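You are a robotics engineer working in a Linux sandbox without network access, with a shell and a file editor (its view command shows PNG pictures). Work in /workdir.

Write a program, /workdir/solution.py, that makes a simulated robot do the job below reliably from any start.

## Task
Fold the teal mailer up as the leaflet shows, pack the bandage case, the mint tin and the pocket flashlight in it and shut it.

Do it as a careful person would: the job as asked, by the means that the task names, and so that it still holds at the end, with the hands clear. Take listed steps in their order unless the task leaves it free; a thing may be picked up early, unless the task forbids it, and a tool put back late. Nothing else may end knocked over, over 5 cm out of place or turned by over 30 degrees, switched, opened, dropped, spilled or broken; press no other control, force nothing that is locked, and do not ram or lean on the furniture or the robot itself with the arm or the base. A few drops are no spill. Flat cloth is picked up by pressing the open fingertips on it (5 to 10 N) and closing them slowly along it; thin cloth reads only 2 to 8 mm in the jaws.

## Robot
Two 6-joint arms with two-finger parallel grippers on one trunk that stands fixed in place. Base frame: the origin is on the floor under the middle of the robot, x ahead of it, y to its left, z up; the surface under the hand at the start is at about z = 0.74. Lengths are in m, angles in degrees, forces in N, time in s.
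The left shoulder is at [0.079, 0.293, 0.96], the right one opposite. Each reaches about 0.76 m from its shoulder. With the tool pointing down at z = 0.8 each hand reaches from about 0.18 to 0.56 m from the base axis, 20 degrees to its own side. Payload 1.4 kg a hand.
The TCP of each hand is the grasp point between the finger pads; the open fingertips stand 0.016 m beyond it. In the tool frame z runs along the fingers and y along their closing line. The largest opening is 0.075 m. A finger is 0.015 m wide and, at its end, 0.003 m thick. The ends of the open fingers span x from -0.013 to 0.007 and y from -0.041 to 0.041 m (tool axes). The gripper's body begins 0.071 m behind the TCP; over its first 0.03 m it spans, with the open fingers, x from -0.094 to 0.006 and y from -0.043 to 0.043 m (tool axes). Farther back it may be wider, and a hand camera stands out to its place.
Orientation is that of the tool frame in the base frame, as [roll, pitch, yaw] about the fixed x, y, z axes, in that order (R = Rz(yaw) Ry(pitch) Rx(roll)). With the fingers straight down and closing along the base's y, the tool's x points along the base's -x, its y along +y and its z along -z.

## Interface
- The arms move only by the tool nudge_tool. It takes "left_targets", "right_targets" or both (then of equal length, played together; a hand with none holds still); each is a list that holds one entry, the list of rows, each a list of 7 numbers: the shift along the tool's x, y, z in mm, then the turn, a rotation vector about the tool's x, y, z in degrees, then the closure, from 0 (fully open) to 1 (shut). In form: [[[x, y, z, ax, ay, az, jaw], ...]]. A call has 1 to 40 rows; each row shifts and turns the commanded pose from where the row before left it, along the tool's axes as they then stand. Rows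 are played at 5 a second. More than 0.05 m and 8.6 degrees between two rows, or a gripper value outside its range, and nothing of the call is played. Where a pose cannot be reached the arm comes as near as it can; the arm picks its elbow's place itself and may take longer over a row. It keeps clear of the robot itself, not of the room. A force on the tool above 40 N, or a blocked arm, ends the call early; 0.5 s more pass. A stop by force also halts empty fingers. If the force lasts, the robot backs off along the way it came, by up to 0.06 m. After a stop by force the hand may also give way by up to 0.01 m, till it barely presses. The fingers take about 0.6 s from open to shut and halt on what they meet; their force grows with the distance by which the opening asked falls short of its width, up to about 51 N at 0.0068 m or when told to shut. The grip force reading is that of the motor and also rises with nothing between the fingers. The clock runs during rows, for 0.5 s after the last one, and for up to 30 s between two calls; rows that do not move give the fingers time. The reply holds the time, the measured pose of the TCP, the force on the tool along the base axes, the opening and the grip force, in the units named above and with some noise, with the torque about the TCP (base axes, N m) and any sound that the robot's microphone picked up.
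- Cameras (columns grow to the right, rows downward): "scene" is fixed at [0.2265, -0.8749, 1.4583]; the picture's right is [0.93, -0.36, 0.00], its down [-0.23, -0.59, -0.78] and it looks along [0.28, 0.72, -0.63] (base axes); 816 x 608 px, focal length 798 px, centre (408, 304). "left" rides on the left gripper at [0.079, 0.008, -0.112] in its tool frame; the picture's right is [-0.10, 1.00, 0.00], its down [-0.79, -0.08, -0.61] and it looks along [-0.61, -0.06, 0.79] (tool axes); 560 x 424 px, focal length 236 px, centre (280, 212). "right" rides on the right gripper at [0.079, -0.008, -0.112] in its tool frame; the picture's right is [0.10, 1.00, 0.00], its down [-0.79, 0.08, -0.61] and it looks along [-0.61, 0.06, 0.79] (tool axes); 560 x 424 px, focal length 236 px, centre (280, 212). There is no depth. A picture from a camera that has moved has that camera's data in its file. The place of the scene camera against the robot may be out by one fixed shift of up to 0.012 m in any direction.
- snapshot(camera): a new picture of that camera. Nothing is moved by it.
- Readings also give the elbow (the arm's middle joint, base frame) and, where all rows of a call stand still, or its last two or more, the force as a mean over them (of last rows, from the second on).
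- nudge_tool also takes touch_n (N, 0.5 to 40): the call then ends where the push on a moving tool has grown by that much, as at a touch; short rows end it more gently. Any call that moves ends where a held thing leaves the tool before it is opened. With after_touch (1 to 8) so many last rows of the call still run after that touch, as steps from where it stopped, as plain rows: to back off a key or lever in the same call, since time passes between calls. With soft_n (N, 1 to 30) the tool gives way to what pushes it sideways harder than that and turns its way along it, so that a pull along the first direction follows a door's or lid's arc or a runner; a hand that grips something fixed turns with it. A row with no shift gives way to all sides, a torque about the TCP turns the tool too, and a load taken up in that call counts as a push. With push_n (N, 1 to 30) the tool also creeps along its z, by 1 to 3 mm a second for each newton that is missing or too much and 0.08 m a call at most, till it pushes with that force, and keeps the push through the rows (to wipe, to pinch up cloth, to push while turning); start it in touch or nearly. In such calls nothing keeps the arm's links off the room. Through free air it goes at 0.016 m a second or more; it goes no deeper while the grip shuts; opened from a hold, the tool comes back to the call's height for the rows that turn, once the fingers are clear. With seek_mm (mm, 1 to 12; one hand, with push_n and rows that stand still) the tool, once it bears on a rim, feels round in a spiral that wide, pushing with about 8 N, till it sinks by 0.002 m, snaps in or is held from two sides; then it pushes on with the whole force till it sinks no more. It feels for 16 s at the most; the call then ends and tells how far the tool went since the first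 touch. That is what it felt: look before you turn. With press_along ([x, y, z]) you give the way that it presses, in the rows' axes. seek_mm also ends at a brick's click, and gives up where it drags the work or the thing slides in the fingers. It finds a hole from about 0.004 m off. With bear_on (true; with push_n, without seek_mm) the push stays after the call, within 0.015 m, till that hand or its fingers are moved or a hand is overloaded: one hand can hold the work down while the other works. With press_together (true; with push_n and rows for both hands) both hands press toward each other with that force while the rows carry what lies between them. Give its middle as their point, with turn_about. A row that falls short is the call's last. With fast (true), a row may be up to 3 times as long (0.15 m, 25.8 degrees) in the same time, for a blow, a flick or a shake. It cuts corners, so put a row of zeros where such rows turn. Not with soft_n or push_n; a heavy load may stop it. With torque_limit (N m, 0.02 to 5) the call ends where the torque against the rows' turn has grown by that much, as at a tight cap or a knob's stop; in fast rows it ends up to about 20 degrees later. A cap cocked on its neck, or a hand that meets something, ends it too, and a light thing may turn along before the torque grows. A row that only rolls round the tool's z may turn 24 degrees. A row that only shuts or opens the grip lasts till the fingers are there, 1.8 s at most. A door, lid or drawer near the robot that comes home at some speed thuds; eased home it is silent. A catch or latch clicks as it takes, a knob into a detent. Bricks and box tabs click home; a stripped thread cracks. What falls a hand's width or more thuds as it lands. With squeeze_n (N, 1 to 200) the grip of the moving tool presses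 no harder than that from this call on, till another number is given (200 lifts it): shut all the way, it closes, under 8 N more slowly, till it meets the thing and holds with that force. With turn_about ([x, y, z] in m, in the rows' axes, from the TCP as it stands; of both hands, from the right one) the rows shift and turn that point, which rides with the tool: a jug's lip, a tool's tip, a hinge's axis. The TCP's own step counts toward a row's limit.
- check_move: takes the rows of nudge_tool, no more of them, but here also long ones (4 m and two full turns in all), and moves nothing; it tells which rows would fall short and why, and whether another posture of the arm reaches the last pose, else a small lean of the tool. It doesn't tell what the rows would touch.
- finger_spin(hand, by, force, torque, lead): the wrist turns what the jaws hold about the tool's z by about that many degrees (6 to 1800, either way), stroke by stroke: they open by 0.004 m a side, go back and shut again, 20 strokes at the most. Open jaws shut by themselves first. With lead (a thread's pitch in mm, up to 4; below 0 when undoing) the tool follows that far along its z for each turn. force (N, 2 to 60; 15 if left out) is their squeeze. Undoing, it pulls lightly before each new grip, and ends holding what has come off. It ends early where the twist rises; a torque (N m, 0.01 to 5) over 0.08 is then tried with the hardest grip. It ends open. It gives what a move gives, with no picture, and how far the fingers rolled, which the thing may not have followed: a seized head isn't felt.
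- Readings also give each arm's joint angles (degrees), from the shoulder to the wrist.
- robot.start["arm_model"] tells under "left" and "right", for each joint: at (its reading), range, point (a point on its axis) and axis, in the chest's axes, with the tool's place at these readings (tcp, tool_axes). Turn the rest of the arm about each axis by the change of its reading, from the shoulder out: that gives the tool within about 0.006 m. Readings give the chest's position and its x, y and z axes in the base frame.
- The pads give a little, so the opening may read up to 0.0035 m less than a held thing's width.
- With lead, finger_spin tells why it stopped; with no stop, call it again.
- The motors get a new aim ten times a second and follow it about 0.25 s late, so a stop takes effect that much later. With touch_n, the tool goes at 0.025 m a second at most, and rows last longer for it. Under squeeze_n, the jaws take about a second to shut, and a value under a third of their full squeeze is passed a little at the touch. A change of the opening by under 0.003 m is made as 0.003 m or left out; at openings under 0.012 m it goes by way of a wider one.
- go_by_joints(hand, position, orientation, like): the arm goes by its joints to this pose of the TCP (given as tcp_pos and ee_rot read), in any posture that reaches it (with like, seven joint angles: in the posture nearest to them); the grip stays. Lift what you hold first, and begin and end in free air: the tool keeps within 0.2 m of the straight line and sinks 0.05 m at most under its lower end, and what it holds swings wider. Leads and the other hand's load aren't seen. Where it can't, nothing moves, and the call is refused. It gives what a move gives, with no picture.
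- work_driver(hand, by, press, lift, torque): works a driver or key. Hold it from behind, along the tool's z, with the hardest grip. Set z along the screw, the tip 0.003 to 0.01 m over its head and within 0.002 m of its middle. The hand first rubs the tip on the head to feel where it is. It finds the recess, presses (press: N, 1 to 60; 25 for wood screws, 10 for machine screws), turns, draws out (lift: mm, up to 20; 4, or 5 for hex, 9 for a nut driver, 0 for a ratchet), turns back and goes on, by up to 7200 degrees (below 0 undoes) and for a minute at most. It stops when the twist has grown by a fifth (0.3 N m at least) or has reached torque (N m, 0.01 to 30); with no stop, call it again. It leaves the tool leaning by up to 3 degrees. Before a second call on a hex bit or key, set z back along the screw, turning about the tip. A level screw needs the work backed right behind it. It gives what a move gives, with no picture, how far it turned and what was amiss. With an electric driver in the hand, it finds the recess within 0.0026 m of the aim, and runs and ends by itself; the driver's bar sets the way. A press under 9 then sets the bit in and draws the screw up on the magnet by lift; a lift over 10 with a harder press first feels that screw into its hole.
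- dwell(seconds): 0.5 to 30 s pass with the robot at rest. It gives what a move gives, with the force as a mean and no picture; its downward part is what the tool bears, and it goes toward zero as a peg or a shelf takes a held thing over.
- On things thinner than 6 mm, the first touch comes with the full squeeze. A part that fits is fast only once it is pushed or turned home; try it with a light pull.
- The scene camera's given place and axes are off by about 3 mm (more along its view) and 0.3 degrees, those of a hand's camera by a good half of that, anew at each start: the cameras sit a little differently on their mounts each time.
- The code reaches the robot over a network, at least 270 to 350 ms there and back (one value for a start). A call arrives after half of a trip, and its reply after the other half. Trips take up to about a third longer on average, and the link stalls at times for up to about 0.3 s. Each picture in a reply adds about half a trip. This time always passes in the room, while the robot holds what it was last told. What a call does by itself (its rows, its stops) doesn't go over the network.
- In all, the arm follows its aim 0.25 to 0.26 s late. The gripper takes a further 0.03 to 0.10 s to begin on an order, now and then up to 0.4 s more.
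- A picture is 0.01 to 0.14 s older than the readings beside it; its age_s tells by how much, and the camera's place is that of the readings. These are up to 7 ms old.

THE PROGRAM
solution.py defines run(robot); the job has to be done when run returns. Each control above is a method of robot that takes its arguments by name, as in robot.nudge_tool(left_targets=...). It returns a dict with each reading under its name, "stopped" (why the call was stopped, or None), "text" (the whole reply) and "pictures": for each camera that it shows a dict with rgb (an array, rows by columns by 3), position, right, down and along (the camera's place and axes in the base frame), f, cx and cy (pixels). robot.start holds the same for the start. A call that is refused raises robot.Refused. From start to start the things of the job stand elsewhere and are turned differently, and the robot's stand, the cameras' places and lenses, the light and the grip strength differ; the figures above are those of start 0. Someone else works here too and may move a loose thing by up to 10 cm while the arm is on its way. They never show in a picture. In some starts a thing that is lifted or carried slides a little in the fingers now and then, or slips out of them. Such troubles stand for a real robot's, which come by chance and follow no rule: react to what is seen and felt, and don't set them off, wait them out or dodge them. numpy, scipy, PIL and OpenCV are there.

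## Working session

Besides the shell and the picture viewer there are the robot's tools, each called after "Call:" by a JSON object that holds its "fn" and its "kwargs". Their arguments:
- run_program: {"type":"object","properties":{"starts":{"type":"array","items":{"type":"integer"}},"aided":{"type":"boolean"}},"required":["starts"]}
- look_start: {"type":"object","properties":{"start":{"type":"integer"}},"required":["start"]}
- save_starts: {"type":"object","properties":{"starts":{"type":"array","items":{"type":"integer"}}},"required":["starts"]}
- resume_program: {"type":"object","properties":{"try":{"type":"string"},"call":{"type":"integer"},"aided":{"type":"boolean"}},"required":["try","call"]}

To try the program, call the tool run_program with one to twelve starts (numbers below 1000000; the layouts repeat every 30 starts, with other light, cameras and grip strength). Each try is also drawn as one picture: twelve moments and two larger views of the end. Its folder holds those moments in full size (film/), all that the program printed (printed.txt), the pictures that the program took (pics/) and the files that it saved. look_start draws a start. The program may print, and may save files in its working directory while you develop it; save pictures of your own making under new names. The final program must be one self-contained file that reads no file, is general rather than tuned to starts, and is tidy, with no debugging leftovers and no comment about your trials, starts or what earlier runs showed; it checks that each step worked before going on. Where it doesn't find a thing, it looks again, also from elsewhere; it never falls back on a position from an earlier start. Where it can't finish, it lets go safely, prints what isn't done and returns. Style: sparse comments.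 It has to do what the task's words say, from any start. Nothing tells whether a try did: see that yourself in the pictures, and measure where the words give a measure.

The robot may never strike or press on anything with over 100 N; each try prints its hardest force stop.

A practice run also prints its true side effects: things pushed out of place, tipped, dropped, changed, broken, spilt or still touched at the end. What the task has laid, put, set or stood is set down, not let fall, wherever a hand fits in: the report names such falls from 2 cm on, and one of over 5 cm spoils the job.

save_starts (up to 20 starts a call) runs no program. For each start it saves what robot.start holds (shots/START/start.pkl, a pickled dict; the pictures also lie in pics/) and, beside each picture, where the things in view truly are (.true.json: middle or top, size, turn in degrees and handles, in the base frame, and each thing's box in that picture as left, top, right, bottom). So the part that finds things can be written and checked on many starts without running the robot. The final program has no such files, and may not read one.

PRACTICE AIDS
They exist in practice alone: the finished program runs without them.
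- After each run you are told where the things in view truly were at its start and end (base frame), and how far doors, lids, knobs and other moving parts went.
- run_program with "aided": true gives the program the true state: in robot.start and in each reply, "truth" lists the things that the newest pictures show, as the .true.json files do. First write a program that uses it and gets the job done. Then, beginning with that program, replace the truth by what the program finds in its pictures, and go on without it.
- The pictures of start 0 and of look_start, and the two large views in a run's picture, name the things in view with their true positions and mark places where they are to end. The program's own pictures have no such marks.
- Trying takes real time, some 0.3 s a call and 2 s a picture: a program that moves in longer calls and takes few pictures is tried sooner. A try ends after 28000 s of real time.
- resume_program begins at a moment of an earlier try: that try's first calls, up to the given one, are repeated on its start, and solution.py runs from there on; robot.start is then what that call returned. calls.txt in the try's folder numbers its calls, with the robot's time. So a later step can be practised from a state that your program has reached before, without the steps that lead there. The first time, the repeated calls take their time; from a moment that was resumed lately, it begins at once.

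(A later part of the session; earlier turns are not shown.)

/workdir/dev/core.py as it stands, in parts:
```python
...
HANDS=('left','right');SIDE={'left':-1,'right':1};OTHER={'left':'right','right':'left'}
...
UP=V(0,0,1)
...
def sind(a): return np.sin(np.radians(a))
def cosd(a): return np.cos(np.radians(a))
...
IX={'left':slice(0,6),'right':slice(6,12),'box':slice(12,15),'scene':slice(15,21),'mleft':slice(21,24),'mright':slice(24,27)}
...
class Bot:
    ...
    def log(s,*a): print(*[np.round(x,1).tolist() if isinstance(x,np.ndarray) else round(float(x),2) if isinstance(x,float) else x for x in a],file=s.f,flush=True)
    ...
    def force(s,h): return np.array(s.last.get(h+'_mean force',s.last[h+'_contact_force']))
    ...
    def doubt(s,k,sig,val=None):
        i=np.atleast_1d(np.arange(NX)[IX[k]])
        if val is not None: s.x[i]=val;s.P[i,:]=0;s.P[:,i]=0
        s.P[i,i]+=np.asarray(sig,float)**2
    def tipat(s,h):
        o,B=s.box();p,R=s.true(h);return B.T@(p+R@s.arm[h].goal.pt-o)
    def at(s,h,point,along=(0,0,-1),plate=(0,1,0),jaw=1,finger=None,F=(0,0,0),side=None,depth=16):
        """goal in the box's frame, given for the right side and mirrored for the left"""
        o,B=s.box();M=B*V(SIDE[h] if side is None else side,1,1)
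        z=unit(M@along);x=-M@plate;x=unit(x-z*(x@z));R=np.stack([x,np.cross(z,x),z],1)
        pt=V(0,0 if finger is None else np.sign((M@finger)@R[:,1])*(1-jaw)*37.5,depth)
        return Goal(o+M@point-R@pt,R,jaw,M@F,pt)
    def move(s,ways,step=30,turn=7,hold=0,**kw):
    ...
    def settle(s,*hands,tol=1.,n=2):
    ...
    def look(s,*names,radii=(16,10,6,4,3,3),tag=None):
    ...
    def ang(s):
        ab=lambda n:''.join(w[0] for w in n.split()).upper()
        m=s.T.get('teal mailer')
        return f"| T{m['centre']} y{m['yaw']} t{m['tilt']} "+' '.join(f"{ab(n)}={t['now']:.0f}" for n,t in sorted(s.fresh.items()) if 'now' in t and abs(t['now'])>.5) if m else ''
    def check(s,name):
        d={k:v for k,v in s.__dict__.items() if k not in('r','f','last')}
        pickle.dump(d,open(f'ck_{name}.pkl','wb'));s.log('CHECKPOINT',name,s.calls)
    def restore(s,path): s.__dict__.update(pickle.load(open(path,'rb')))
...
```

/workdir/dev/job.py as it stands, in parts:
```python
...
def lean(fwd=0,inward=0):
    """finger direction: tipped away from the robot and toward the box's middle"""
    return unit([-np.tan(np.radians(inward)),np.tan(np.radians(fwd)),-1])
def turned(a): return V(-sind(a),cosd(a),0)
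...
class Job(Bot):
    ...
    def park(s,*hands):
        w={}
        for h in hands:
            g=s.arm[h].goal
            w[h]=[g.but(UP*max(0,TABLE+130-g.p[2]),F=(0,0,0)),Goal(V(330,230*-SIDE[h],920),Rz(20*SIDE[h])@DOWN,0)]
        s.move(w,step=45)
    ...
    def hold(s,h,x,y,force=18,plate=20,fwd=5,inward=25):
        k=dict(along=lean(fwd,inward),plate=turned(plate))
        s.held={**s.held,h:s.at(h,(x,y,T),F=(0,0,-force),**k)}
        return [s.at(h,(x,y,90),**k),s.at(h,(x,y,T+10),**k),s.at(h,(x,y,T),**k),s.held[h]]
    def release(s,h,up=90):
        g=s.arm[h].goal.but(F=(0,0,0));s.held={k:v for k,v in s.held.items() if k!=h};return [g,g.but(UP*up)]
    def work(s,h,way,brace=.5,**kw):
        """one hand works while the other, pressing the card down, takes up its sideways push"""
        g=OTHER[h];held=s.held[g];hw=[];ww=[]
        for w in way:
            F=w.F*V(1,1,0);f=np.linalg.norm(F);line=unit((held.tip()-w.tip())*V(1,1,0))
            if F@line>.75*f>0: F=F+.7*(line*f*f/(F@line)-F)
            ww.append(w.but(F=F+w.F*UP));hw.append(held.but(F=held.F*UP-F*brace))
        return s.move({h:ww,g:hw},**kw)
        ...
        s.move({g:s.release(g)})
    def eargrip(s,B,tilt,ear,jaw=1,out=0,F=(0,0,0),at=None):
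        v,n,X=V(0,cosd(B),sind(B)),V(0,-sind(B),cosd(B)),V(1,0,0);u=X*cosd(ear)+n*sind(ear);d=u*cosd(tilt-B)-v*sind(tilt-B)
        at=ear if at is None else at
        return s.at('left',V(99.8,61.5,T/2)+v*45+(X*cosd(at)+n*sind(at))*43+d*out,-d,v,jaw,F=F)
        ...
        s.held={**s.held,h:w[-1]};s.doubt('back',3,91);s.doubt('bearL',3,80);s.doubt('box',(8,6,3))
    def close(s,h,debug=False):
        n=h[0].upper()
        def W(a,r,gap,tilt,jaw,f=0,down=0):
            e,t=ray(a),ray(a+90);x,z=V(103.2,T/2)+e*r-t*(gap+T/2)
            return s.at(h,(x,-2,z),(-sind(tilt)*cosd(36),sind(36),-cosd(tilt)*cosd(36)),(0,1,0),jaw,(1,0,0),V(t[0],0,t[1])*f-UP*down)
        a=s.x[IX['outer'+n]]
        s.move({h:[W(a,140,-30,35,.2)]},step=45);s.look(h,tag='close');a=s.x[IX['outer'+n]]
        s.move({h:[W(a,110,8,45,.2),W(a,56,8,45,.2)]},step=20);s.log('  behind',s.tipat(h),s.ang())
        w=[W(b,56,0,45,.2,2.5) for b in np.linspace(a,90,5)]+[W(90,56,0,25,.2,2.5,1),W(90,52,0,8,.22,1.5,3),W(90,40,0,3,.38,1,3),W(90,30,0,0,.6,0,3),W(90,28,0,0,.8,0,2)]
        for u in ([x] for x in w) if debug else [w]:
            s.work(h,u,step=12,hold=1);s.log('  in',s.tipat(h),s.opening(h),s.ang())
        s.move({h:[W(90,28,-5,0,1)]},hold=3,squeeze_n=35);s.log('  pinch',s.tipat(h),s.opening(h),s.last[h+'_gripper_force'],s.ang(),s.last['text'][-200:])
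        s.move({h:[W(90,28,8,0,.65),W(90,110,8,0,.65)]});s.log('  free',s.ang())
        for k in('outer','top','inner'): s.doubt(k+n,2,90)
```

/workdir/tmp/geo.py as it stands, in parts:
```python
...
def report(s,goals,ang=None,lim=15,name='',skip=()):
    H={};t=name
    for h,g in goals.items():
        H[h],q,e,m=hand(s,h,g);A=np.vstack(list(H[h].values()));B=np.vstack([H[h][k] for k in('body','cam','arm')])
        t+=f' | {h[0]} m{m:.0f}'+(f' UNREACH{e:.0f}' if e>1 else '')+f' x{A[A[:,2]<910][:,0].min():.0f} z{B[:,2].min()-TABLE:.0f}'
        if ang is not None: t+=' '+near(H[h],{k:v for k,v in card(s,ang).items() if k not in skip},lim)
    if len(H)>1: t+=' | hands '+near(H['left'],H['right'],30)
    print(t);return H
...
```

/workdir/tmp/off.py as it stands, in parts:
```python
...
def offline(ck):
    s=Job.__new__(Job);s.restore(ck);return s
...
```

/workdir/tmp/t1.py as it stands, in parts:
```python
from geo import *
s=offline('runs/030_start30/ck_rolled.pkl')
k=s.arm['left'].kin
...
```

```bash
cd /workdir; cat dev/vis.py; cat tmp/geo.py tmp/off.py tmp/lg
```

```text
import numpy as np, cv2
from lib0 import *
from scipy.ndimage import map_coordinates
T=2.5
def _arc(cx,cy,r,a0,a1,n=5): return [(cx+r*np.cos(a),cy+r*np.sin(a)) for a in np.radians(np.linspace(a0,a1,n))]
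def _model():
    M={'base':(None,None,None,[(-103.2,-61.5),(103.2,-61.5),(103.2,61.5),(-103.2,61.5)]),
       'front':('base',(0,-61.5),(0,-1),[(-99.8,-61.5),(-99.8,-132)]+_arc(0,-132,10,180,0,7)+[(99.8,-132),(99.8,-61.5)]),
       'back':('base',(0,61.5),(0,1),[(-99.8,61.5),(99.8,61.5),(99.8,132.6),(-99.8,132.6)]),
       'lid':('back',(0,132.6),(0,1),[(-92.2,132.6),(92.2,132.6),(92.2,252),(-92.2,252)]),
       'tuck':('lid',(0,252),(0,1),[(-88,252),(88,252)]+_arc(68,296,20,0,90)+_arc(-68,296,20,90,180))}
    for s,n in((1,'R'),(-1,'L')):
        def add(k,par,x,pts,my=1):
            pts=[(s*a,my*b) for a,b in pts]
            M[k+n]=(par if par in M and par+n not in M else par+n,(s*x,0),(s,0),pts if s*my>0 else pts[::-1])
        ear=[(99.8,64.5),(158,64.5),(158,115),(137,129),(99.8,129)]
        add('fear','front',99.8,ear,-1);add('bear','back',99.8,ear)
        add('outer','base',103.2,[(103.2,-61.5),(174.3,-61.5),(174.3,61.5),(103.2,61.5)])
        add('top','outer',174.3,[(174.3,-61.5),(181.1,-61.5),(181.1,61.5),(174.3,61.5)])
        add('inner','top',181.1,[(181.1,-58.5),(251,-56),(251,56),(181.1,58.5)])
        add('wing','lid',92.2,[(92.2+w,132.6+a) for a,w in((3,0),(4,10),(12,27),(30,46),(53,62),(90,63),(111,0))])
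    return M
MODEL=_model()
def frames(ang):
    F={}
    for k,(par,h,o,_) in MODEL.items():
        if par is None: F[k]=(np.eye(3),np.zeros(3));continue
        R,t=F[par];a=ang.get(k,0)
        if a:
            Q=rv(V(o[1],-o[0],0)*a);c=V(*h,T/2);F[k]=(R@Q,t+R@(c-Q@c))
        else: F[k]=(R,t)
    return F
def _samples():
    S={}
    for k,m in MODEL.items():
        P=np.array(m[3],float);pts=[];tan=[]
        for a,b in zip(P,np.roll(P,-1,0)):
            L=np.linalg.norm(b-a);n=max(1,int(round(L/6)))
            for u in (np.arange(n)+.5)/n: pts.append(a+(b-a)*u);tan.append((b-a)/L)
        S[k]=(np.array(pts),np.array(tan))
    return S
SAMP=_samples()
class Cam:
    def __init__(s,pic):
        s.rgb=np.asarray(pic['rgb']);s.f=pic['f'];s.c=V(pic['cx'],pic['cy'])-.5
        s.p=np.array(pic['position'])*1000
        s.R=Rot.from_matrix(np.stack([pic['right'],pic['down'],pic['along']],1)).as_matrix()
        im=s.rgb.astype(np.float32);r,g,b=im[...,0],im[...,1],im[...,2]
        s.lum=im.mean(2)
        s.teal=(np.minimum(g,b*1.12)-r)/(g+b+20)*2
        s.chroma=(g+b)/2-r
        s.h,s.w=s.lum.shape
def project(c,R,p,X):
    Y=(X-p)@R;z=np.maximum(Y[...,2:],1e-3)
    return Y[...,:2]/z*c.f+c.c,Y[...,2]
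def clip(Y,z0=15):
    out=[]
    for a,b in zip(Y,np.roll(Y,-1,0)):
        if a[2]>=z0: out.append(a)
        if (a[2]>=z0)!=(b[2]>=z0): out.append(a+(b-a)*(z0-a[2])/(b[2]-a[2]))
    return np.array(out)
def outline(c,R,p,ang):
    """R,p: camera in box frame. -> panel names, flat points, image points, image normals"""
    F=frames(ang);mask=np.zeros((c.h*2,c.w*2),np.uint8);out=[]
    for k,m in MODEL.items():
        Q,t=F[k];z=T if (p-t)@Q[:,2]>T/2 else 0
        P=np.c_[np.array(m[3]),np.full(len(m[3]),z)]@Q.T+t
        Y=clip((P-p)@R)
        if len(Y)<3: continue
        uv=(Y[:,:2]/Y[:,2:]*c.f+c.c)*2+.5
        cv2.fillPoly(mask,[np.round(uv*8).astype(np.int32)],1,shift=3)
        pts,tan=SAMP[k];X=np.c_[pts,np.full(len(pts),z)];W=X@Q.T+t
        u,d=project(c,R,p,W);u2,_=project(c,R,p,W+np.c_[tan,0*tan[:,0]]@Q.T)
        e=u2-u;e/=np.linalg.norm(e,axis=1)[:,None]+1e-9
        n=np.c_[-e[:,1],e[:,0]]*(1 if z else -1)
        ok=(d>25)&(u[:,0]>3)&(u[:,0]<c.w-4)&(u[:,1]>3)&(u[:,1]<c.h-4)
        out.append((np.array([k]*ok.sum(),dtype='U8'),X[ok],u[ok],n[ok]))
    K,X,U,N=[np.concatenate(a) for a in zip(*out)]
    def at(v): 
        v=np.round(v*2+.5).astype(int);return mask[np.clip(v[:,1],0,c.h*2-1),np.clip(v[:,0],0,c.w*2-1)]
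    ok=(at(U+1.5*N)==0)&(at(U+3*N)==0)
    return K[ok],X[ok],U[ok],N[ok],mask[::2,::2]
def search(c,U,N,r):
    s=np.arange(-r-3,r+3.01,.5 if r<8 else 1);ds=s[1]-s[0]
    Q=U[:,None]+s[None,:,None]*N[:,None];co=[Q[...,1],Q[...,0]]
    te,ch,lu=[map_coordinates(a,co,order=1,mode='nearest') for a in(c.teal,c.chroma,c.lum)]
    k=int(3/ds);j=int(1/ds)
    g=ch[:,k-j:len(s)-k-j]-ch[:,k+j:len(s)-k+j]
    ok=(te[:,:-2*k]>.25)&(te[:,2*k:]<.17)&(lu[:,2*k:]>.65*lu[:,:-2*k])&(g>8)
    ok[:,1:]&=g[:,1:]>=g[:,:-1];ok[:,:-1]&=g[:,:-1]>=g[:,1:];ok[:,[0,-1]]=False
    ss=s[k:-k];cost=np.where(ok,np.abs(ss),1e9);i=cost.argmin(1);a=np.arange(len(U));good=ok[a,i]
    i=np.clip(i,1,len(ss)-2);y0,y1,y2=g[a,i-1],g[a,i],g[a,i+1]
    return ss[i]+ds*np.clip(.5*(y0-y2)/np.minimum(y0-2*y1+y2,-1e-6),-1,1),good
def place(K,X,ang):
    F=frames(ang);W=np.empty_like(X)
    for k in set(K): m=K==k;W[m]=X[m]@F[k][0].T+F[k][1]
    return W
def fit(views,x0,sig,radii=(30,20,12,8,5,3,3)):
    """views(x) -> [(cam,R,p,ang)] with the camera in the box frame"""
    x0=np.array(x0,float);x=x0.copy();sig=np.array(sig,float)
    for r in radii:
        obs=[]
        for c,R,p,ang in views(x):
            K,X,U,N,_=outline(c,R,p,ang)
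            d,g=search(c,U,N,r) if len(U) else (np.zeros(0),np.zeros(0,bool))
            obs.append((K[g],X[g],U[g]+d[g,None]*N[g],N[g],len(g)))
        def res(x): return np.concatenate([((project(c,R,p,place(K,X,ang))[0]-U)*N).sum(1) for (c,R,p,ang),(K,X,U,N,_) in zip(views(x),obs)])
        e=res(x);J=np.stack([(res(x+np.eye(len(x))[i]*.02)-e)/.02 for i in range(len(x))],1);dx=np.zeros(len(x))
        for sc in (r/2,r/4,r/5):
            w=1/(1+((e+J@dx)/sc)**2)**2/max(1,r/3)**2
            H=J.T@(J*w[:,None])+np.diag(1/sig**2)
            dx=-np.linalg.solve(H,J.T@(w*e)+(x-x0)/sig**2)
        x+=dx
    return x,np.linalg.inv(H),e+J@dx,obs
def draw(c,R,p,ang,sc=2):
    im=cv2.resize(c.rgb,None,fx=sc,fy=sc,interpolation=cv2.INTER_CUBIC)
    K,X,U,N,_=outline(c,R,p,ang)
    for u in U: cv2.circle(im,tuple(np.round(((u+.5)*sc-.5)*8).astype(int).tolist()),8,(255,0,0),-1,cv2.LINE_AA,3)
    return im
def truebox(Tr):
    m=Tr['teal mailer'];o=np.array(m['centre'])*1000*V(1,1,0)+V(0,0,740);a=m['yaw']
    if 'left inner wall' in Tr and 'right inner wall' in Tr:
        d=np.array(Tr['right inner wall']['centre'])-Tr['left inner wall']['centre'];a=np.degrees(np.arctan2(d[1],d[0]))
    return o,a
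import sys; sys.path.insert(0,'/workdir/dev'); sys.path.insert(0,'/workdir/tmp')
from job import *
from off import offline
from scipy.spatial import cKDTree
def boxpts(x,y,z,d=5):
    g=np.stack(np.meshgrid(*[np.linspace(a,b,max(2,int((b-a)/d)+1)) for a,b in(x,y,z)],indexing='ij'),-1)
    m=np.ones(g.shape[:3],bool);m[1:-1,1:-1,1:-1]=False;return g[m]
def capsule(a,b,r,d=7):
    L=np.linalg.norm(b-a);e=(b-a)/max(L,1e-6);u=unit(np.cross(e,[.3,.5,.81]));v=np.cross(e,u)
    return np.array([a+e*t+r*(u*np.cos(p)+v*np.sin(p)) for t in np.linspace(0,L,int(L/d)+2) for p in np.linspace(0,6.28,int(6.28*r/d),endpoint=False)])
def parts(jaw):
    F=[]
    for z in np.arange(16,-66,-2.5):
        x0=np.interp(-z,[-16,-6,8,30,52],[-4,-13,-25,-50,-94]);t=np.interp(-z,[-16,10,60],[2.5,6,24])
        for x in np.linspace(x0,6,int((6-x0)/3)+2): F+=[(x,(1-jaw)*37.5,z),(x,(1-jaw)*37.5+t,z)]
    F=np.array(F)
    return {'f+':F,'f-':F*[1,-1,1],'body':np.vstack([boxpts((-94,6),(-43,43),(-95,-71)),capsule(V(-45,0,-95),V(-45,0,-200),30),boxpts((-115,-15),(-30,30),(-205,-150),8)]),
      'cam':np.vstack([boxpts((76,100),(-18,18),(-133,-109)),capsule(V(-15,0,-121),V(80,0,-121),5,4)])}
def hand(s,h,g,arm=True):
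    D={k:v@g.R.T+g.p for k,v in parts(g.jaw).items()}
    q,e=s.arm[h].kin.ik(g.p,g.R,s.arm[h].q+s.x[IX[h]],clip=False);P=s.arm[h].kin.fk(q,True)[3];lim=s.arm[h].kin.lim
    D['arm']=np.vstack([capsule(P[2],P[3],35,10),capsule(P[3],P[4],35,10)])
    return D,q,e,min((q-lim[:,0]).min(),(lim[:,1]-q).min())
def card(s,ang):
    o,B=s.box();F=frames(ang);out={}
    for k,m in MODEL.items():
        P=np.array(m[3],np.float32);lo,hi=P.min(0),P.max(0)
        G=np.stack(np.meshgrid(*[np.linspace(a,b,int((b-a)/3)+2) for a,b in zip(lo,hi)]),-1).reshape(-1,2)
        G=G[[cv2.pointPolygonTest(P,tuple(map(float,p)),True)>=-.01 for p in G]]
        out[k]=(np.c_[G,np.full(len(G),T/2)]@F[k][0].T+F[k][1])@B.T+o
    return out
def near(A,Bs,lim):
    r=[]
    for kb,b in Bs.items():
        t=cKDTree(b)
        for ka,a in A.items():
            d=t.query(a,distance_upper_bound=lim)[0].min()
            if d<lim: r.append((d,f'{ka}/{kb} {d:.0f}'))
    return ', '.join(x for _,x in sorted(r))
def report(s,goals,ang=None,lim=15,name='',skip=()):
    H={};t=name
    for h,g in goals.items():
        H[h],q,e,m=hand(s,h,g);A=np.vstack(list(H[h].values()));B=np.vstack([H[h][k] for k in('body','cam','arm')])
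        t+=f' | {h[0]} m{m:.0f}'+(f' UNREACH{e:.0f}' if e>1 else '')+f' x{A[A[:,2]<910][:,0].min():.0f} z{B[:,2].min()-TABLE:.0f}'
        if ang is not None: t+=' '+near(H[h],{k:v for k,v in card(s,ang).items() if k not in skip},lim)
    if len(H)>1: t+=' | hands '+near(H['left'],H['right'],30)
    print(t);return H
def picture(s,H,ang,path='tmp/a.png'):
    o,B=s.box();ims=[]
    for ax in((0,1,2),(0,2,1),(1,2,0)):
        im=np.full((420,480,3),255,np.uint8);pts=[];col=[]
        for k,v in card(s,ang).items(): pts.append(v);col+=[(160,150+hash(k)%80,40)]*len(v)
        for h,D in H.items():
            for k,v in D.items(): pts.append(v);col+=[((200,60,60) if h=='left' else (60,60,200)) if k!='arm' else (170,170,170)]*len(v)
        P=(np.vstack(pts)-o)@B
        for i in np.argsort(P[:,ax[2]]*(-1 if ax[2]==1 else 1)): cv2.circle(im,(int(240+P[i,ax[0]]*.85),int((240 if ax[1]==1 else 400)-P[i,ax[1]]*.85)),1,col[i],-1)
        ims.append(im)
    cv2.imwrite(path,np.hstack(ims))
import sys,pickle; sys.path.insert(0,'/workdir/dev')
from job import *
def offline(ck):
    s=Job.__new__(Job);s.restore(ck);return s
if __name__=='__main__':
  s=offline('runs/022_start30/ck_bears.pkl')
  for x,y,f,pl,inw,br,fwd in [(55,25,22,70,30,7,5),(0,20,22,50,46,0,5),(0,20,22,50,46,7,5),(20,5,22,80,32,7,5),(45,35,15,20,25,0,5),(0,20,18,50,40,7,5),(0,20,18,50,40,7,-10),(0,20,18,50,40,7,20)]:
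    g=s.hold('left',x,y,f,plate=pl,inward=inw,fwd=fwd)[-1];g=g.but(F=g.F+V(-br,0,0))
    p,R=s.command('left',g);p0,R0=s.command('left',g.but(F=(0,0,0)))
    k=s.arm['left'].kin;q=k.ik(p,R)[0];q0=k.ik(p0,R0)[0]
    print((x,y,f,pl,inw,br,fwd),(p-p0).round(),np.linalg.norm(p-p0).round(),np.linalg.norm(logR(R0.T@R)).round(),(q-q0).round(1),q0.round())
#!/bin/bash
d=$(ls -d /workdir/runs/*|tail -1); cat $d/log.txt | cut -c1-250 | sed 's/LBE=9[45] //;s/LFE=8[89] //;s/RBE=9[45] //;s/RFE=8[789] //;s/, 0.74[12]\]/]/;s/ t0 / /' | sed "$1"
```

View /workdir/start0/pics/000_scene.png

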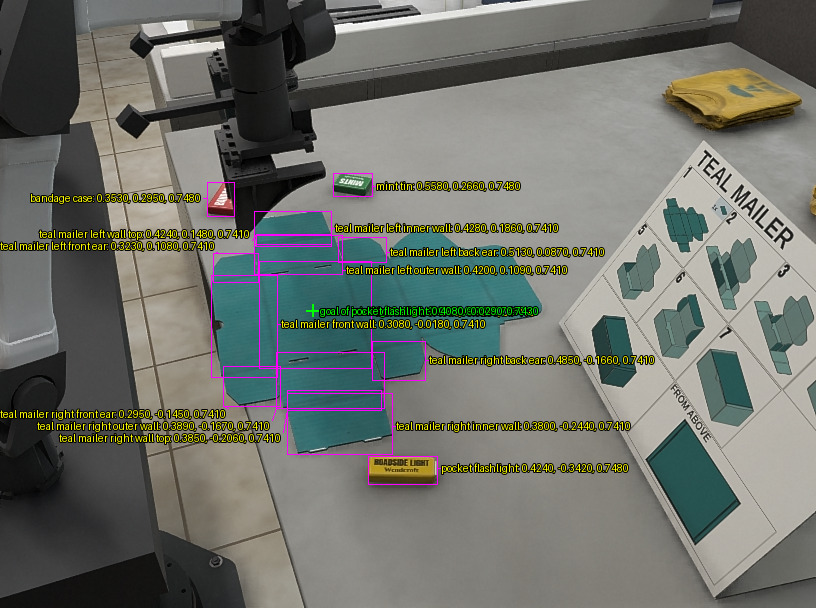

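```bash
cd /workdir; ls runs | tail -8; ls runs/030_start30 runs/030_start30/film runs/031_start30; cat runs/030_start30/log.txt | cut -c1-220 | tail -60; cat shots/0/pics/*scene.true.json | python3 -c "
import json,sys
for t in json.load(sys.stdin) if True else []:
    print(t)
" | cut -c1-330
```

```text
024_start30
025_start30
026_start30
027_start30
028_start30
029_start30
030_start30
031_start30
runs/030_start30:
calls.txt
ck_back.pkl
ck_closed.pkl
ck_end.pkl
ck_rolled.pkl
film
film.png
log.txt
pics
printed.txt
solution.py
v068_innerR.png
v080_outerR.png
v087_back.png
v108_close.png
v126_end.png

runs/030_start30/film:
00_147s.png
01_155s.png
02_166s.png
03_175s.png
04_184s.png
05_199s.png
06_211s.png
07_222s.png
08_234s.png
09_248s.png
10_258s.png
11_259s.png

runs/031_start30:
calls.txt
ck_back.pkl
film
film.png
log.txt
pics
printed.txt
solution.py
v088_back.png
v107_back.png
v126_end.png
look innerR [(123, 201)] med 0.24 box [424.3, -5.2, -92.1] front=73 fearR=90 bearR=91 fearL=90 bearL=89
   push r,a [72.5, -0.6] | T[0.415, -0.006, 0.741] y-92.0 t0 FW=71 LBE=95 LFE=88 RBE=94 RFE=89
   lift r,a [74.9, 66.6] | T[0.415, -0.006, 0.741] y-92.0 t0 FW=71 LBE=95 LFE=88 RBE=94 RFE=89 RIW=31 RWT=37
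   flat r,a [36.1, 161.5] | T[0.415, -0.006, 0.741] y-92.0 t0 FW=71 LBE=95 LFE=88 RBE=94 RFE=94 RIW=10 RWT=152
   free r,a [100.3, 78.4] | T[0.415, -0.006, 0.741] y-92.0 t0 FW=71 LBE=95 LFE=88 RBE=94 RFE=89 RIW=12 ROW=4 RWT=81
look outerR [(117, 228)] med 0.26 box [424.4, -4.7, -92.2] front=73 fearR=90 bearR=91 topR=80 innerR=16 fearL=90 bearL=89
   push r,a [71.1, -1.2] | T[0.415, -0.006, 0.741] y-92.0 t0 FW=70 LBE=95 LFE=88 RBE=94 RFE=93 RIW=12 ROW=4 RWT=82
   lift r,a [68.2, 84.5] | T[0.415, -0.006, 0.741] y-92.0 t0 FW=67 LBE=95 LFE=88 RBE=94 RFE=90 RIW=10 ROW=86 RWT=58
rolled | T[0.415, -0.006, 0.741] y-92.0 t0 FW=67 LBE=95 LFE=88 RBE=94 RFE=87 RIW=11 ROW=41 RWT=65
CHECKPOINT rolled 85
look back [(146, 172)] med 0.27 box [425.7, -5.5, -92.2] front=73 fearR=90 bearR=94 outerR=35 topR=81 innerR=16 fearL=90 bearL=89
pinch [-99.3, 100.1, 39.3] 2.7 12.9 | T[0.415, -0.006, 0.741] y-92.0 t0 FW=67 LBE=91 LFE=88 RBE=94 RFE=87 RIW=12 ROW=36 RWT=77
  up [-99.3, 100.1, 39.3] 2.7 [-2.3, 1.4, 0.5] | T[0.415, -0.006, 0.741] y-92.0 t0 FW=67 LBE=91 LFE=88 RBE=94 RFE=87 RIW=12 ROW=36 RWT=77
  up [-98.5, 96.1, 41.9] 2.7 [5.8, -1.0, -2.2] | T[0.415, -0.006, 0.741] y-92.0 t0 BW=4 FW=67 LBE=91 LFE=88 RBE=94 RFE=87 RIW=12 ROW=36 RWT=77
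  up [-98.9, 90.9, 44.0] 2.7 [8.5, -0.8, -3.4] | T[0.415, -0.006, 0.741] y-92.0 t0 BW=8 FW=67 LBE=91 LFE=88 RBE=94 RFE=87 RIW=12 ROW=36 RWT=77
  up [-100.3, 85.4, 45.7] 2.7 [6.9, -1.4, -4.3] | T[0.414, -0.006, 0.741] y-91.0 t0 BW=12 FW=67 LBE=91 LFE=88 RBE=94 RFE=87 RIW=12 ROW=36 RWT=77
  up [-103.7, 77.1, 47.3] 2.7 [8.0, -1.0, -3.4] | T[0.412, -0.004, 0.741] y-90.0 t0 BW=16 FW=67 LBE=92 LFE=88 RBE=94 RFE=87 RIW=12 ROW=36 RWT=77
  up [-105.5, 70.8, 48.0] 2.7 [8.9, 0.1, -4.3] | T[0.41, -0.003, 0.741] y-89.0 t0 BW=19 FW=67 LBE=91 LFE=88 RBE=94 RFE=87 RIW=12 ROW=36 RWT=77
  up [-106.8, 64.5, 49.3] 2.7 [9.6, -0.4, -3.6] | T[0.409, -0.003, 0.741] y-88.0 t0 BW=23 FW=67 LBE=91 LFE=88 RBE=94 RFE=87 RIW=12 ROW=36 RWT=77
  up [-108.9, 57.3, 49.9] 3.0 [8.4, -0.4, -1.5] | T[0.407, -0.002, 0.741] y-87.0 t0 BW=27 FW=67 LBE=91 LFE=88 RBE=94 RFE=87 RIW=12 ROW=36 RWT=77
  up [-109.6, 54.5, 49.6] 2.7 [9.1, 0.7, -1.3] | T[0.406, -0.002, 0.741] y-87.0 t0 BW=28 FW=67 LBE=91 LFE=88 RBE=94 RFE=87 RIW=12 ROW=36 RWT=77
  up [-110.6, 50.7, 49.5] 2.7 [8.7, 1.6, 0.3] | T[0.406, -0.002, 0.741] y-87.0 t0 BW=30 FW=67 LBE=90 LFE=88 RBE=94 RFE=87 RIW=12 ROW=36 RWT=77
  up [-111.5, 48.0, 49.4] 2.7 [8.9, 0.1, 1.4] | T[0.406, -0.002, 0.741] y-86.0 t0 BW=32 FW=67 LBE=90 LFE=88 RBE=94 RFE=87 RIW=12 ROW=36 RWT=77
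  up [-111.6, 47.1, 49.4] 2.7 [9.6, 0.6, 4.2] | T[0.406, -0.002, 0.741] y-86.0 t0 BW=33 FW=67 LBE=90 LFE=88 RBE=94 RFE=87 RIW=12 ROW=36 RWT=77
  up [-111.2, 44.9, 48.9] 2.7 [7.9, -0.3, 5.9] | T[0.406, -0.002, 0.741] y-86.0 t0 BW=35 FW=67 LBE=90 LFE=88 RBE=94 RFE=87 RIW=12 ROW=36 RWT=77
  up [-110.7, 44.1, 48.9] 2.7 [8.6, 1.3, 7.3] | T[0.406, -0.002, 0.741] y-86.0 t0 BW=36 FW=67 LBE=91 LFE=88 RBE=94 RFE=87 RIW=12 ROW=36 RWT=77
EXTRA right hand out of reach, approached as far as the arm can row 9 (row 9: the arm would meet the other arm; short by 0.02 m and 0.0 degrees)
STOP None
  held [-106.7, 37.8, 48.8] | T[0.396, -0.004, 0.742] y-88.0 t0 BW=35 FW=67 LBE=91 LFE=88 RBE=94 RFE=87 RIW=12 ROW=36 RWT=77
CHECKPOINT back 106
look close [(22, 137)] med 0.22 box [425.7, -6.4, -88.8] front=73 back=91 fearR=90 bearR=94 outerR=28 topR=81 innerR=15 fearL=90 bearL=89
  behind [163.2, 3.0, 23.1] | T[0.394, -0.004, 0.741] y-88.0 t0 BW=35 LBE=91 LFE=88 RBE=94 RFE=87 RIW=15 ROW=9 RWT=128
  in [150.6, 6.5, 38.5] 59.9 | T[0.394, -0.004, 0.741] y-88.0 t0 BW=35 LBE=91 LFE=88 RBE=94 RFE=95 RIW=14 ROW=19 RWT=124
  in [136.6, 7.1, 55.3] 59.9 | T[0.394, -0.004, 0.741] y-88.0 t0 BW=35 LBE=91 LFE=88 RBE=94 RFE=100 RIW=14 ROW=29 RWT=112
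  in [122.0, 7.8, 67.6] 59.9 | T[0.393, -0.005, 0.741] y-88.0 t0 BW=35 LBE=91 LFE=88 RBE=94 RFE=103 RIW=14 ROW=35 RWT=105
  in [108.4, 6.9, 73.2] 59.9 | T[0.392, -0.005, 0.742] y-88.0 t0 BW=34 LBE=91 LFE=88 RBE=94 RFE=109 RIW=14 ROW=42 RWT=103
  in [92.5, 8.2, 78.2] 59.9 | T[0.392, -0.005, 0.741] y-88.0 t0 BW=34 FW=68 LBE=91 LFE=88 RBE=94 RFE=113 RIW=14 ROW=45 RWT=102
  in [85.7, 9.4, 78.4] 59.7 | T[0.392, -0.005, 0.741] y-88.0 t0 BW=34 FW=69 LBE=91 LFE=88 RBE=94 RFE=120 RIW=14 ROW=48 RWT=102
  in [80.7, 9.0, 75.4] 59.7 | T[0.392, -0.005, 0.741] y-88.0 t0 BW=34 FW=71 LBE=91 LFE=88 RBE=95 RFE=131 RIW=14 ROW=52 RWT=103
  in [67.8, 9.4, 68.9] 46.2 | T[0.392, -0.005, 0.741] y-88.0 t0 BW=34 FW=72 LBE=91 LFE=88 RBE=107 RFE=149 RIW=15 ROW=63 RWT=102
  in [60.3, 11.3, 59.7] 28.9 | T[0.392, -0.007, 0.741] y-87.0 t0 BW=34 FW=65 LBE=90 LFE=88 RBE=119 RFE=151 RIW=17 ROW=71 RWT=102
  in [70.2, 18.5, 58.0] 14.9 | T[0.392, -0.007, 0.741] y-87.0 t0 BW=34 FW=64 LBE=90 LFE=88 RBE=128 RFE=155 RIW=17 ROW=77 RWT=105
  pinch [72.2, 21.1, 59.4] 0.0 0.2 | T[0.392, -0.007, 0.741] y-87.0 t0 BW=34 FW=63 LBE=90 LFE=88 RBE=126 RFE=152 RIW=16 ROW=73 RWT=106  [0.1679, -0.2239, 1.199]
right joints allow a turn about the tool's z of: [90.0, -150.0]
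chest position: [-0.0001, -0.0, 0.9599]
chest axes: [[1.0, 0.0, 0.0001], [0.0, 1.0, 0.0], [-0.0001, 0.0, 1.0]]
  free | T[0.389, -0.007, 0.742] y-88.0 t0 BW=33 LBE=90 LFE=88 RBE=95 RFE=90 RIW=13 ROW=36 RWT=83
CHECKPOINT closed 121
look end [(5, 304), (20, 285), (13, 277)] med 0.49 box [425.2, -8.1, -89.0] front=73 back=92 fearR=90 bearR=94 outerR=90 topR=90 innerR=90 fearL=90 bearL=89
| T[0.385, -0.008, 0.752] y-89.0 t9 BW=10 FW=61 LBE=90 LFE=88 RFE=89 RIW=12 ROW=35 RWT=82
CHECKPOINT end 126
time_s
things
```

```bash
cd /workdir
cat > tmp/t2.py <<'E'
from geo import *
s=offline('runs/030_start30/ck_rolled.pkl');s.f=sys.stdout
print(s.arm['left'].kin.lim.T)
def H(B,plate=115,fwd=10,inw=10,e=94):
    v,n=V(0,cosd(B),sind(B)),V(0,-sind(B),cosd(B));u=V(1,0,0)*cosd(e)+n*sind(e)
    return s.at('left',V(99.8,61.5,T/2)+v*67.5+u*27,lean(fwd,inw),turned(plate),0,(0,1,0))
A=dict(front=68,fearR=88,fearL=88,bearR=94,bearL=94,outerR=36,topR=78,innerR=12)
for inw in (0,12,22):
  for B in (0,30,60,93):
    report(s,{'left':H(B,inw=inw)},{**A,'back':B},name=f'{inw} {B}')
for x,y,pl,inw,fwd in [(35,5,90,28,5),(50,5,90,25,5),(35,5,70,28,12),(35,5,110,28,5),(50,10,110,22,10)]:
  g=s.hold('right',x,y,20,plate=pl,inward=inw,fwd=fwd)[-1]
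  for B in (45,93): report(s,{'left':H(B,inw=12),'right':g},{**A,'back':B},name=f'{(x,y,pl,inw,fwd)} {B}',skip=('base','bearL'))
E
cd tmp; (cd ..; PYTHONPATH=tmp:dev python3 tmp/t2.py)
```

```text
Traceback (most recent call last):
  File "/workdir/tmp/t2.py", line 1, in <module>
    from geo import *
  File "/workdir/tmp/geo.py", line 2, in <module>
    from job import *
  File "/workdir/dev/job.py", line 1, in <module>
    from core import *
  File "/workdir/dev/core.py", line 2, in <module>
    import numpy as np, cv2
ModuleNotFoundError: No module named 'cv2'
```

```bash
cd /workdir; echo "PP=$PYTHONPATH"; python3 tmp/t2.py
```

```text
[[-148.  -88.    2.  -88.    2. -118.]
 [ 173.  118.  175.   88.  178.  118.]]
0 0 | l m30 x414 z94 f+/bearL 1, f-/outerL 14
0 30 | l m31 x392 z124 f+/bearL 1
0 60 | l m34 x357 z139 f+/bearL 1
0 93 | l m37 x316 z133 f+/bearL 1, f-/fearL 4, f+/wingL 12, f+/lid 12
12 0 | l m26 x414 z92 f+/bearL 1, f-/outerL 8
12 30 | l m27 x391 z122 f+/bearL 1
12 60 | l m29 x357 z137 f+/bearL 1
12 93 | l m32 x316 z131 f+/bearL 1, f-/fearL 7, f+/wingL 12
22 0 | l m22 x413 z81 f+/bearL 1, f-/outerL 3
22 30 | l m23 x391 z111 f+/bearL 1
22 60 | l m25 x356 z126 f+/bearL 1
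22 93 | l m27 x315 z120 f+/bearL 1, f-/fearL 11, f+/wingL 12
(35, 5, 90, 28, 5) 45 | l m28 x375 z132  | r m64 x374 z64 cam/innerR 2 | hands f+/body 27
(35, 5, 90, 28, 5) 93 | l m32 x316 z131 f-/fearL 7, f+/wingL 12 | r m64 x374 z64 cam/innerR 2, arm/tuck 3, arm/lid 13 | hands f+/body 23
(50, 5, 90, 25, 5) 45 | l m28 x375 z132  | r m63 x374 z72 body/fearR 8, cam/innerR 10, f+/fearR 13, body/bearR 14, body/innerR 15 | hands 
(50, 5, 90, 25, 5) 93 | l m32 x316 z131 f-/fearL 7, f+/wingL 12 | r m63 x374 z72 arm/tuck 2, body/fearR 8, cam/innerR 10, f-/bearR 11, f+/fearR 13, arm/lid 14, body/innerR 15, body/bearR 15 | hands 
(35, 5, 70, 28, 12) 45 | l m28 x375 z132  | r m68 x349 z61 cam/innerR 1, body/innerR 14 | hands 
(35, 5, 70, 28, 12) 93 | l m32 x316 z131 f-/fearL 7, f+/wingL 12 | r m68 x349 z61 body/lid 1, cam/innerR 1, body/bearR 9, arm/tuck 10, body/innerR 14, f-/bearR 15 | hands f+/body 20, f+/f+ 29
(35, 5, 110, 28, 5) 45 | l m28 x375 z132  | r m43 x342 z66 body/fearR 3, cam/innerR 3 | hands 
(35, 5, 110, 28, 5) 93 | l m32 x316 z131 f-/fearL 7, f+/wingL 12 | r m43 x342 z66 body/fearR 3, cam/innerR 3 | hands f+/body 14
(50, 10, 110, 22, 10) 45 | l m28 x375 z132  | r m44 x339 z68 body/fearR 1, f+/fearR 10, cam/innerR 11, body/innerR 15 | hands 
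(50, 10, 110, 22, 10) 93 | l m32 x316 z131 f-/fearL 7, f+/wingL 12 | r m44 x339 z68 body/fearR 1, f+/fearR 10, cam/innerR 11, body/innerR 15 | hands f+/body 17
```

```bash
cd /workdir; python3 - <<'E'
import re
t=open('tmp/t2.py').read()
t=t[:t.index('for inw in')]+'''for x,y,pl,inw,fwd in [(35,0,90,18,14),(45,0,90,18,14),(40,5,85,20,16),(40,-5,80,20,14),(45,10,90,20,20)]:
  g=s.hold('right',x,y,20,plate=pl,inward=inw,fwd=fwd)[-1]
  for B in (45,93): report(s,{'left':H(B,plate=123,inw=14),'right':g},{**A,'back':B},name=f'{(x,y,pl,inw,fwd)} {B}',skip=('base','bearL'))
'''
open('tmp/t2.py','w').write(t)
E
python3 tmp/t2.py
```

```text
[[-148.  -88.    2.  -88.    2. -118.]
 [ 173.  118.  175.   88.  178.  118.]]
(35, 0, 90, 18, 14) 45 | l m19 x372 z129  | r m67 x350 z71 cam/innerR 6 | hands f+/body 22, body/body 30
(35, 0, 90, 18, 14) 93 | l m22 x312 z128 f+/wingL 13 | r m67 x350 z71 cam/innerR 6 | hands f+/body 12, body/body 22, f+/f- 27
(45, 0, 90, 18, 14) 45 | l m19 x372 z129  | r m66 x350 z71 cam/innerR 9 | hands f+/body 29
(45, 0, 90, 18, 14) 93 | l m22 x312 z128 f+/wingL 13 | r m66 x350 z71 cam/innerR 9 | hands f+/body 19
(40, 5, 85, 20, 16) 45 | l m19 x372 z129  | r m66 x349 z69 cam/innerR 4 | hands f+/body 27
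(40, 5, 85, 20, 16) 93 | l m22 x312 z128 f+/wingL 13 | r m66 x349 z69 cam/innerR 4 | hands f+/body 19
(40, -5, 80, 20, 14) 45 | l m19 x372 z129  | r m67 x349 z72 cam/innerR 5 | hands 
(40, -5, 80, 20, 14) 93 | l m22 x312 z128 f+/wingL 13 | r m67 x349 z72 cam/innerR 5 | hands f+/body 19
(45, 10, 90, 20, 20) 45 | l m19 x372 z129  | r m62 x338 z63 cam/innerR 5 | hands 
(45, 10, 90, 20, 20) 93 | l m22 x312 z128 f+/wingL 13 | r m62 x338 z63 cam/innerR 5 | hands f+/body 21
```

```bash
cd /workdir; python3 - <<'E'
t=open('dev/job.py').read()
a=t.index('    def eargrip');b=t.index('    def close')
t=t[:a]+'''    def hook(s,B,ear,gap=0,up=0,N=0,f=0):
        v,n=V(0,cosd(B),sind(B)),V(0,-sind(B),cosd(B));u=V(1,0,0)*cosd(ear)+n*sind(ear)
        return s.at('left',V(99.8,61.5,T/2)+v*(67.5+gap)+u*27+UP*up,lean(10,14),turned(123),0,(0,1,0),u*f-v*N)
    def back(s,debug=False):
        h='left';H=s.hook
        s.move({'right':s.hold('right',45,0,20,plate=90,inward=18,fwd=14),h:[H(0,92,10,110)]*2+[H(0,92,10,55)]},step=45);s.look(h,tag='back')
        B,e=s.x[IX['back']],s.x[IX['bearL']]
        s.move({h:[H(B,e,9,20),H(B,e,7)]});s.settle(h)
        s.work(h,[H(B,e,0),H(B,e,N=5.5)],step=4,hold=1);s.log('hooked',s.tipat(h),s.ang())
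        w=[H(b,e,N=np.interp(b,(50,80,93),(5.5,7,13)),f=np.interp(b,(0,12,60,93),(0,2,1.8,.5))) for b in (0,3,6,10,15,21,28,36,44,52,60,68,76,84,93) if b>=B]
        for u in ([x] for x in w) if debug else [w]:
            s.work(h,u,hold=1);s.log('  up',s.tipat(h),s.force(h),s.ang())
        s.held={**s.held,h:w[-1]};s.doubt('back',3,91);s.doubt('box',(2,2,1))
        s.move({'right':s.release('right')})
'''+t[b:]
open('dev/job.py','w').write(t)
E
cat > solution.py <<'E'
import sys; sys.path.insert(0,'/workdir/dev')
from job import *
def run(robot):
    s=Job(robot);s.restore('/workdir/runs/030_start30/ck_rolled.pkl')
    s.park('right');s.back(True);s.look('scene',*HANDS,tag='end');s.log(s.ang());s.check('back')
E
```

```text
(no output)
```

Call:
{"fn": "resume_program", "kwargs": {"try": "030_start30", "call": 85, "aided": true}}

```text
start 30: the program ran to its end; ended at 230 s after 25 calls; force stops 0; side effects: welcome box left back ear is still touched; picture: runs/032_start30/film.png
truly, at the start (base frame, m): teal mailer middle [0.404, -0.029, 0.741], turned -96.0 degrees; bandage case middle [0.353, 0.296, 0.748], turned 60.0 degrees; teal mailer inside top [0.408, -0.029, 0.743], turned -96.0 degrees; mint tin middle [0.558, 0.266, 0.748], turned 144.0 degrees; pocket flashlight middle [0.424, -0.342, 0.748], turned -22.0 degrees; teal mailer left front ear middle [0.323, 0.108, 0.741], turned to -0.0 degrees (shut 90.0, open 0.0); teal mailer right front ear middle [0.295, -0.145, 0.741], turned to -0.0 degrees (shut 90.0, open 0.0); teal mailer front wall middle [0.308, -0.018, 0.741], turned to 0.0 degrees (shut 90.0, open 0.0); teal mailer right outer wall middle [0.389, -0.167, 0.741], turned to 0.0 degrees (shut 90.0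, open 0.0); teal mailer left outer wall middle [0.42, 0.109, 0.741], turned to 0.0 degrees (shut 90.0, open 0.0); teal mailer left wall top middle [0.424, 0.148, 0.741], turned to 0.0 degrees (shut 90.0, open 0.0); teal mailer right wall top middle [0.385, -0.206, 0.741], turned to 0.0 degrees (shut 90.0, open 0.0); teal mailer left inner wall middle [0.428, 0.186, 0.741], turned to 0.0 degrees (shut 90.0, open 0.0); teal mailer right inner wall middle [0.38, -0.244, 0.741], turned to 0.0 degrees (shut 90.0, open 0.0); teal mailer right back ear middle [0.485, -0.166, 0.741], turned to 0.0 degrees (shut 90.0, open 0.0); teal mailer back wall middle [0.501, -0.04, 0.741], turned to -0.0 degrees (shut 90.0, open 0.0)
truly, at the end (base frame, m): teal mailer middle [0.41, -0.006, 0.741], turned -89.0 degrees; bandage case middle [0.353, 0.296, 0.748], turned 60.0 degrees; teal mailer inside top [0.414, -0.005, 0.743], turned -89.0 degrees; mint tin middle [0.558, 0.266, 0.748], turned 144.0 degrees; pocket flashlight middle [0.424, -0.342, 0.748], turned -22.0 degrees; teal mailer left back ear middle [0.47, 0.093, 0.785], turned to 96.6 degrees (shut 90.0, open 0.0); teal mailer left outer wall middle [0.407, 0.133, 0.742], turned to 0.0 degrees (shut 90.0, open 0.0); teal mailer right inner wall middle [0.414, -0.136, 0.82], turned to 11.8 degrees (shut 90.0, open 0.0); teal mailer left front ear middle [0.359, 0.094, 0.784], turned to 87.8 degrees (shut 90.0, open 0.0); teal mailer right front ear middle [0.364, -0.108, 0.784], turned to 86.9 degrees (shut 90.0, open 0.0); teal mailer left wall top middle [0.406, 0.172, 0.742], turned to 0.0 degrees (shut 90.0, open 0.0); teal mailer right back ear middle [0.475, -0.102, 0.785], turned to 94.4 degrees (shut 90.0,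 open 0.0); teal mailer front wall middle [0.335, -0.007, 0.774], turned to 67.2 degrees (shut 90.0, open 0.0); teal mailer right outer wall middle [0.414, -0.136, 0.765], turned to 40.5 degrees (shut 90.0, open 0.0); teal mailer left lid wing middle [0.553, 0.117, 0.842], turned to 0.0 degrees (shut 90.0, open 0.0); teal mailer right wall top middle [0.414, -0.161, 0.791], turned to 78.9 degrees (shut 90.0, open 0.0)
truly, parts that move: teal mailer left front ear turns from 90 (shut) to 0 (open) degrees: -0 at the start, -0 to 87.9 on the way, 87.8 at the end; teal mailer right front ear turns from 90 (shut) to 0 (open) degrees: -0 at the start, -0 to 86.9 on the way, 86.9 at the end; teal mailer front wall turns from 90 (shut) to 0 (open) degrees: 0 at the start, 0 to 67.2 on the way, 67.2 at the end; teal mailer right outer wall turns from 90 (shut) to 0 (open) degrees: 0 at the start, 0 to 41.3 on the way, 40.5 at the end; teal mailer left outer wall turns from 90 (shut) to 0 (open) degrees: 0 at the start, 0 to 0 on the way, 0 at the end; teal mailer left wall top turns from 90 (shut) to 0 (open) degrees: 0 at the start, 0 to 0 on the way, 0 at the end; teal mailer right wall top turns from 90 (shut) to 0 (open) degrees: 0 at the start, 0 to 78.9 on the way, 78.9 at the end; teal mailer left inner wall turns from 90 (shut) to 0 (open) degrees: 0 at the start, 0 to 0 on the way, 0 at the end
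```

```bash
cd /workdir; tmp/lg ''
```

```text
look back [(138, 275)] med 0.3 box [426.4, -4.7, -92.4] front=73 fearR=90 bearR=91 outerR=35 topR=80 innerR=17 fearL=90 bearL=89
hooked [-100.4, 129.5, 28.7] | T[0.416, -0.006] y-92.0 BW=2 FW=67 LBE=93 RIW=12 ROW=41 RWT=79
  up [-100.7, 126.9, 32.0] [7.3, -0.6, -0.4] | T[0.416, -0.006] y-92.0 BW=6 FW=67 LBE=93 RIW=12 ROW=41 RWT=79
  up [-101.1, 124.2, 36.0] [7.8, -0.5, -0.6] | T[0.416, -0.006] y-92.0 BW=8 FW=67 LBE=92 RIW=12 ROW=41 RWT=79
  up [-102.2, 120.4, 38.5] [6.2, -0.1, -0.2] | T[0.414, -0.006] y-91.0 BW=9 FW=67 LBE=92 RIW=12 ROW=41 RWT=79
  up [-103.2, 115.0, 42.1] [6.7, -0.4, -0.7] | T[0.413, -0.006] y-90.0 BW=9 FW=67 RIW=12 ROW=41 RWT=79
  up [-103.2, 108.7, 48.0] [5.3, -0.6, -0.2] | T[0.412, -0.006] y-90.0 BW=10 FW=67 RIW=12 ROW=41 RWT=79
  up [-104.1, 102.2, 53.9] [5.3, 0.4, 0.1] | T[0.412, -0.006] y-89.0 BW=12 FW=67 LBE=93 RIW=12 ROW=40 RWT=79
  up [-103.6, 95.3, 58.8] [7.9, 0.2, -0.5] | T[0.411, -0.006] y-89.0 BW=14 FW=67 RIW=12 ROW=40 RWT=79
  up [-103.9, 88.6, 63.1] [7.4, -0.6, 1.5] | T[0.411, -0.006] y-89.0 BW=18 FW=67 LBE=93 RIW=12 ROW=40 RWT=79
  up [-103.9, 81.0, 66.9] [7.1, 0.1, 1.9] | T[0.411, -0.006] y-89.0 BW=24 FW=67 LBE=93 RIW=12 ROW=40 RWT=79
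  up [-103.2, 72.5, 69.9] [6.4, 0.4, 2.3] | T[0.41, -0.006] y-89.0 BW=30 FW=67 RIW=12 ROW=40 RWT=79
  up [-103.3, 64.7, 71.5] [7.5, 0.2, 4.3] | T[0.41, -0.006] y-89.0 BW=37 FW=67 LBE=93 RIW=12 ROW=40 RWT=79
  up [-103.4, 55.8, 72.6] [6.6, -0.5, 4.4] | T[0.41, -0.006] y-89.0 BW=43 FW=67 LBE=93 RIW=12 ROW=40 RWT=79
  up [-102.3, 49.5, 72.3] [5.2, -0.2, 6.8] | T[0.41, -0.006] y-89.0 BW=48 FW=67 RIW=12 ROW=40 RWT=79
  up [-101.0, 46.2, 71.7] [4.9, -0.5, 10.1] | T[0.41, -0.006] y-89.0 BW=51 FW=67 LBE=96 RIW=12 ROW=40 RWT=79
look end [(129, 313), (10, 209), (25, 128)] med 0.33 box [417.1, -6.0, -89.8] front=73 back=91 fearR=90 bearR=91 outerR=33 topR=80 innerR=17 fearL=90 bearL=89
| T[0.41, -0.006] y-89.0 FW=67 LBE=97 RIW=12 ROW=40 RWT=79
CHECKPOINT back 110
```

```bash
cd /workdir; cat tmp/sheet.py; ls runs/032_start30 runs/032_start30/film runs/032_start30/pics
```

```text
import sys,glob,os
from PIL import Image,ImageDraw
# usage: sheet.py [run] cols scale crop(x0,y0,x1,y1 or -) names...
a=sys.argv[1:]
d=sorted(glob.glob('/workdir/runs/*'))[-1]
if a[0].startswith('r'): d=glob.glob('/workdir/runs/%03d_*'%int(a.pop(0)[1:]))[0]
cols=int(a[0]);sc=float(a[1]);crop=None if a[2]=='-' else tuple(map(int,a[2].split(',')))
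fs=[]
for n in a[3:]: fs+=sorted(glob.glob(f'{d}/pics/*{n}*.png')) or sorted(glob.glob(f'{d}/{n}*.png'))
ims=[]
for f in fs:
    im=Image.open(f).convert('RGB')
    if crop: im=im.crop(crop)
    im=im.resize((int(im.width*sc),int(im.height*sc)),Image.LANCZOS); ImageDraw.Draw(im).text((3,3),os.path.basename(f),fill=(255,255,0)); ims.append(im)
w=max(i.width for i in ims);h=max(i.height for i in ims)
W=Image.new('RGB',(w*cols,h*((len(ims)+cols-1)//cols)))
for k,i in enumerate(ims): W.paste(i,(k%cols*w,k//cols*h))
W.save('/workdir/tmp/a.png')
runs/032_start30:
calls.txt
ck_back.pkl
film
film.png
log.txt
pics
printed.txt
solution.py
v088_back.png
v110_end.png

runs/032_start30/film:
00_191s.png
01_191s.png
02_201s.png
03_201s.png
04_212s.png
05_212s.png
06_224s.png
07_224s.png
08_229s.png
09_229s.png
10_230s.png
11_230s.png

runs/032_start30/pics:
121_left.json
121_left.png
143_scene.json
143_scene.png
144_left.json
144_left.png
145_right.json
145_right.png
```

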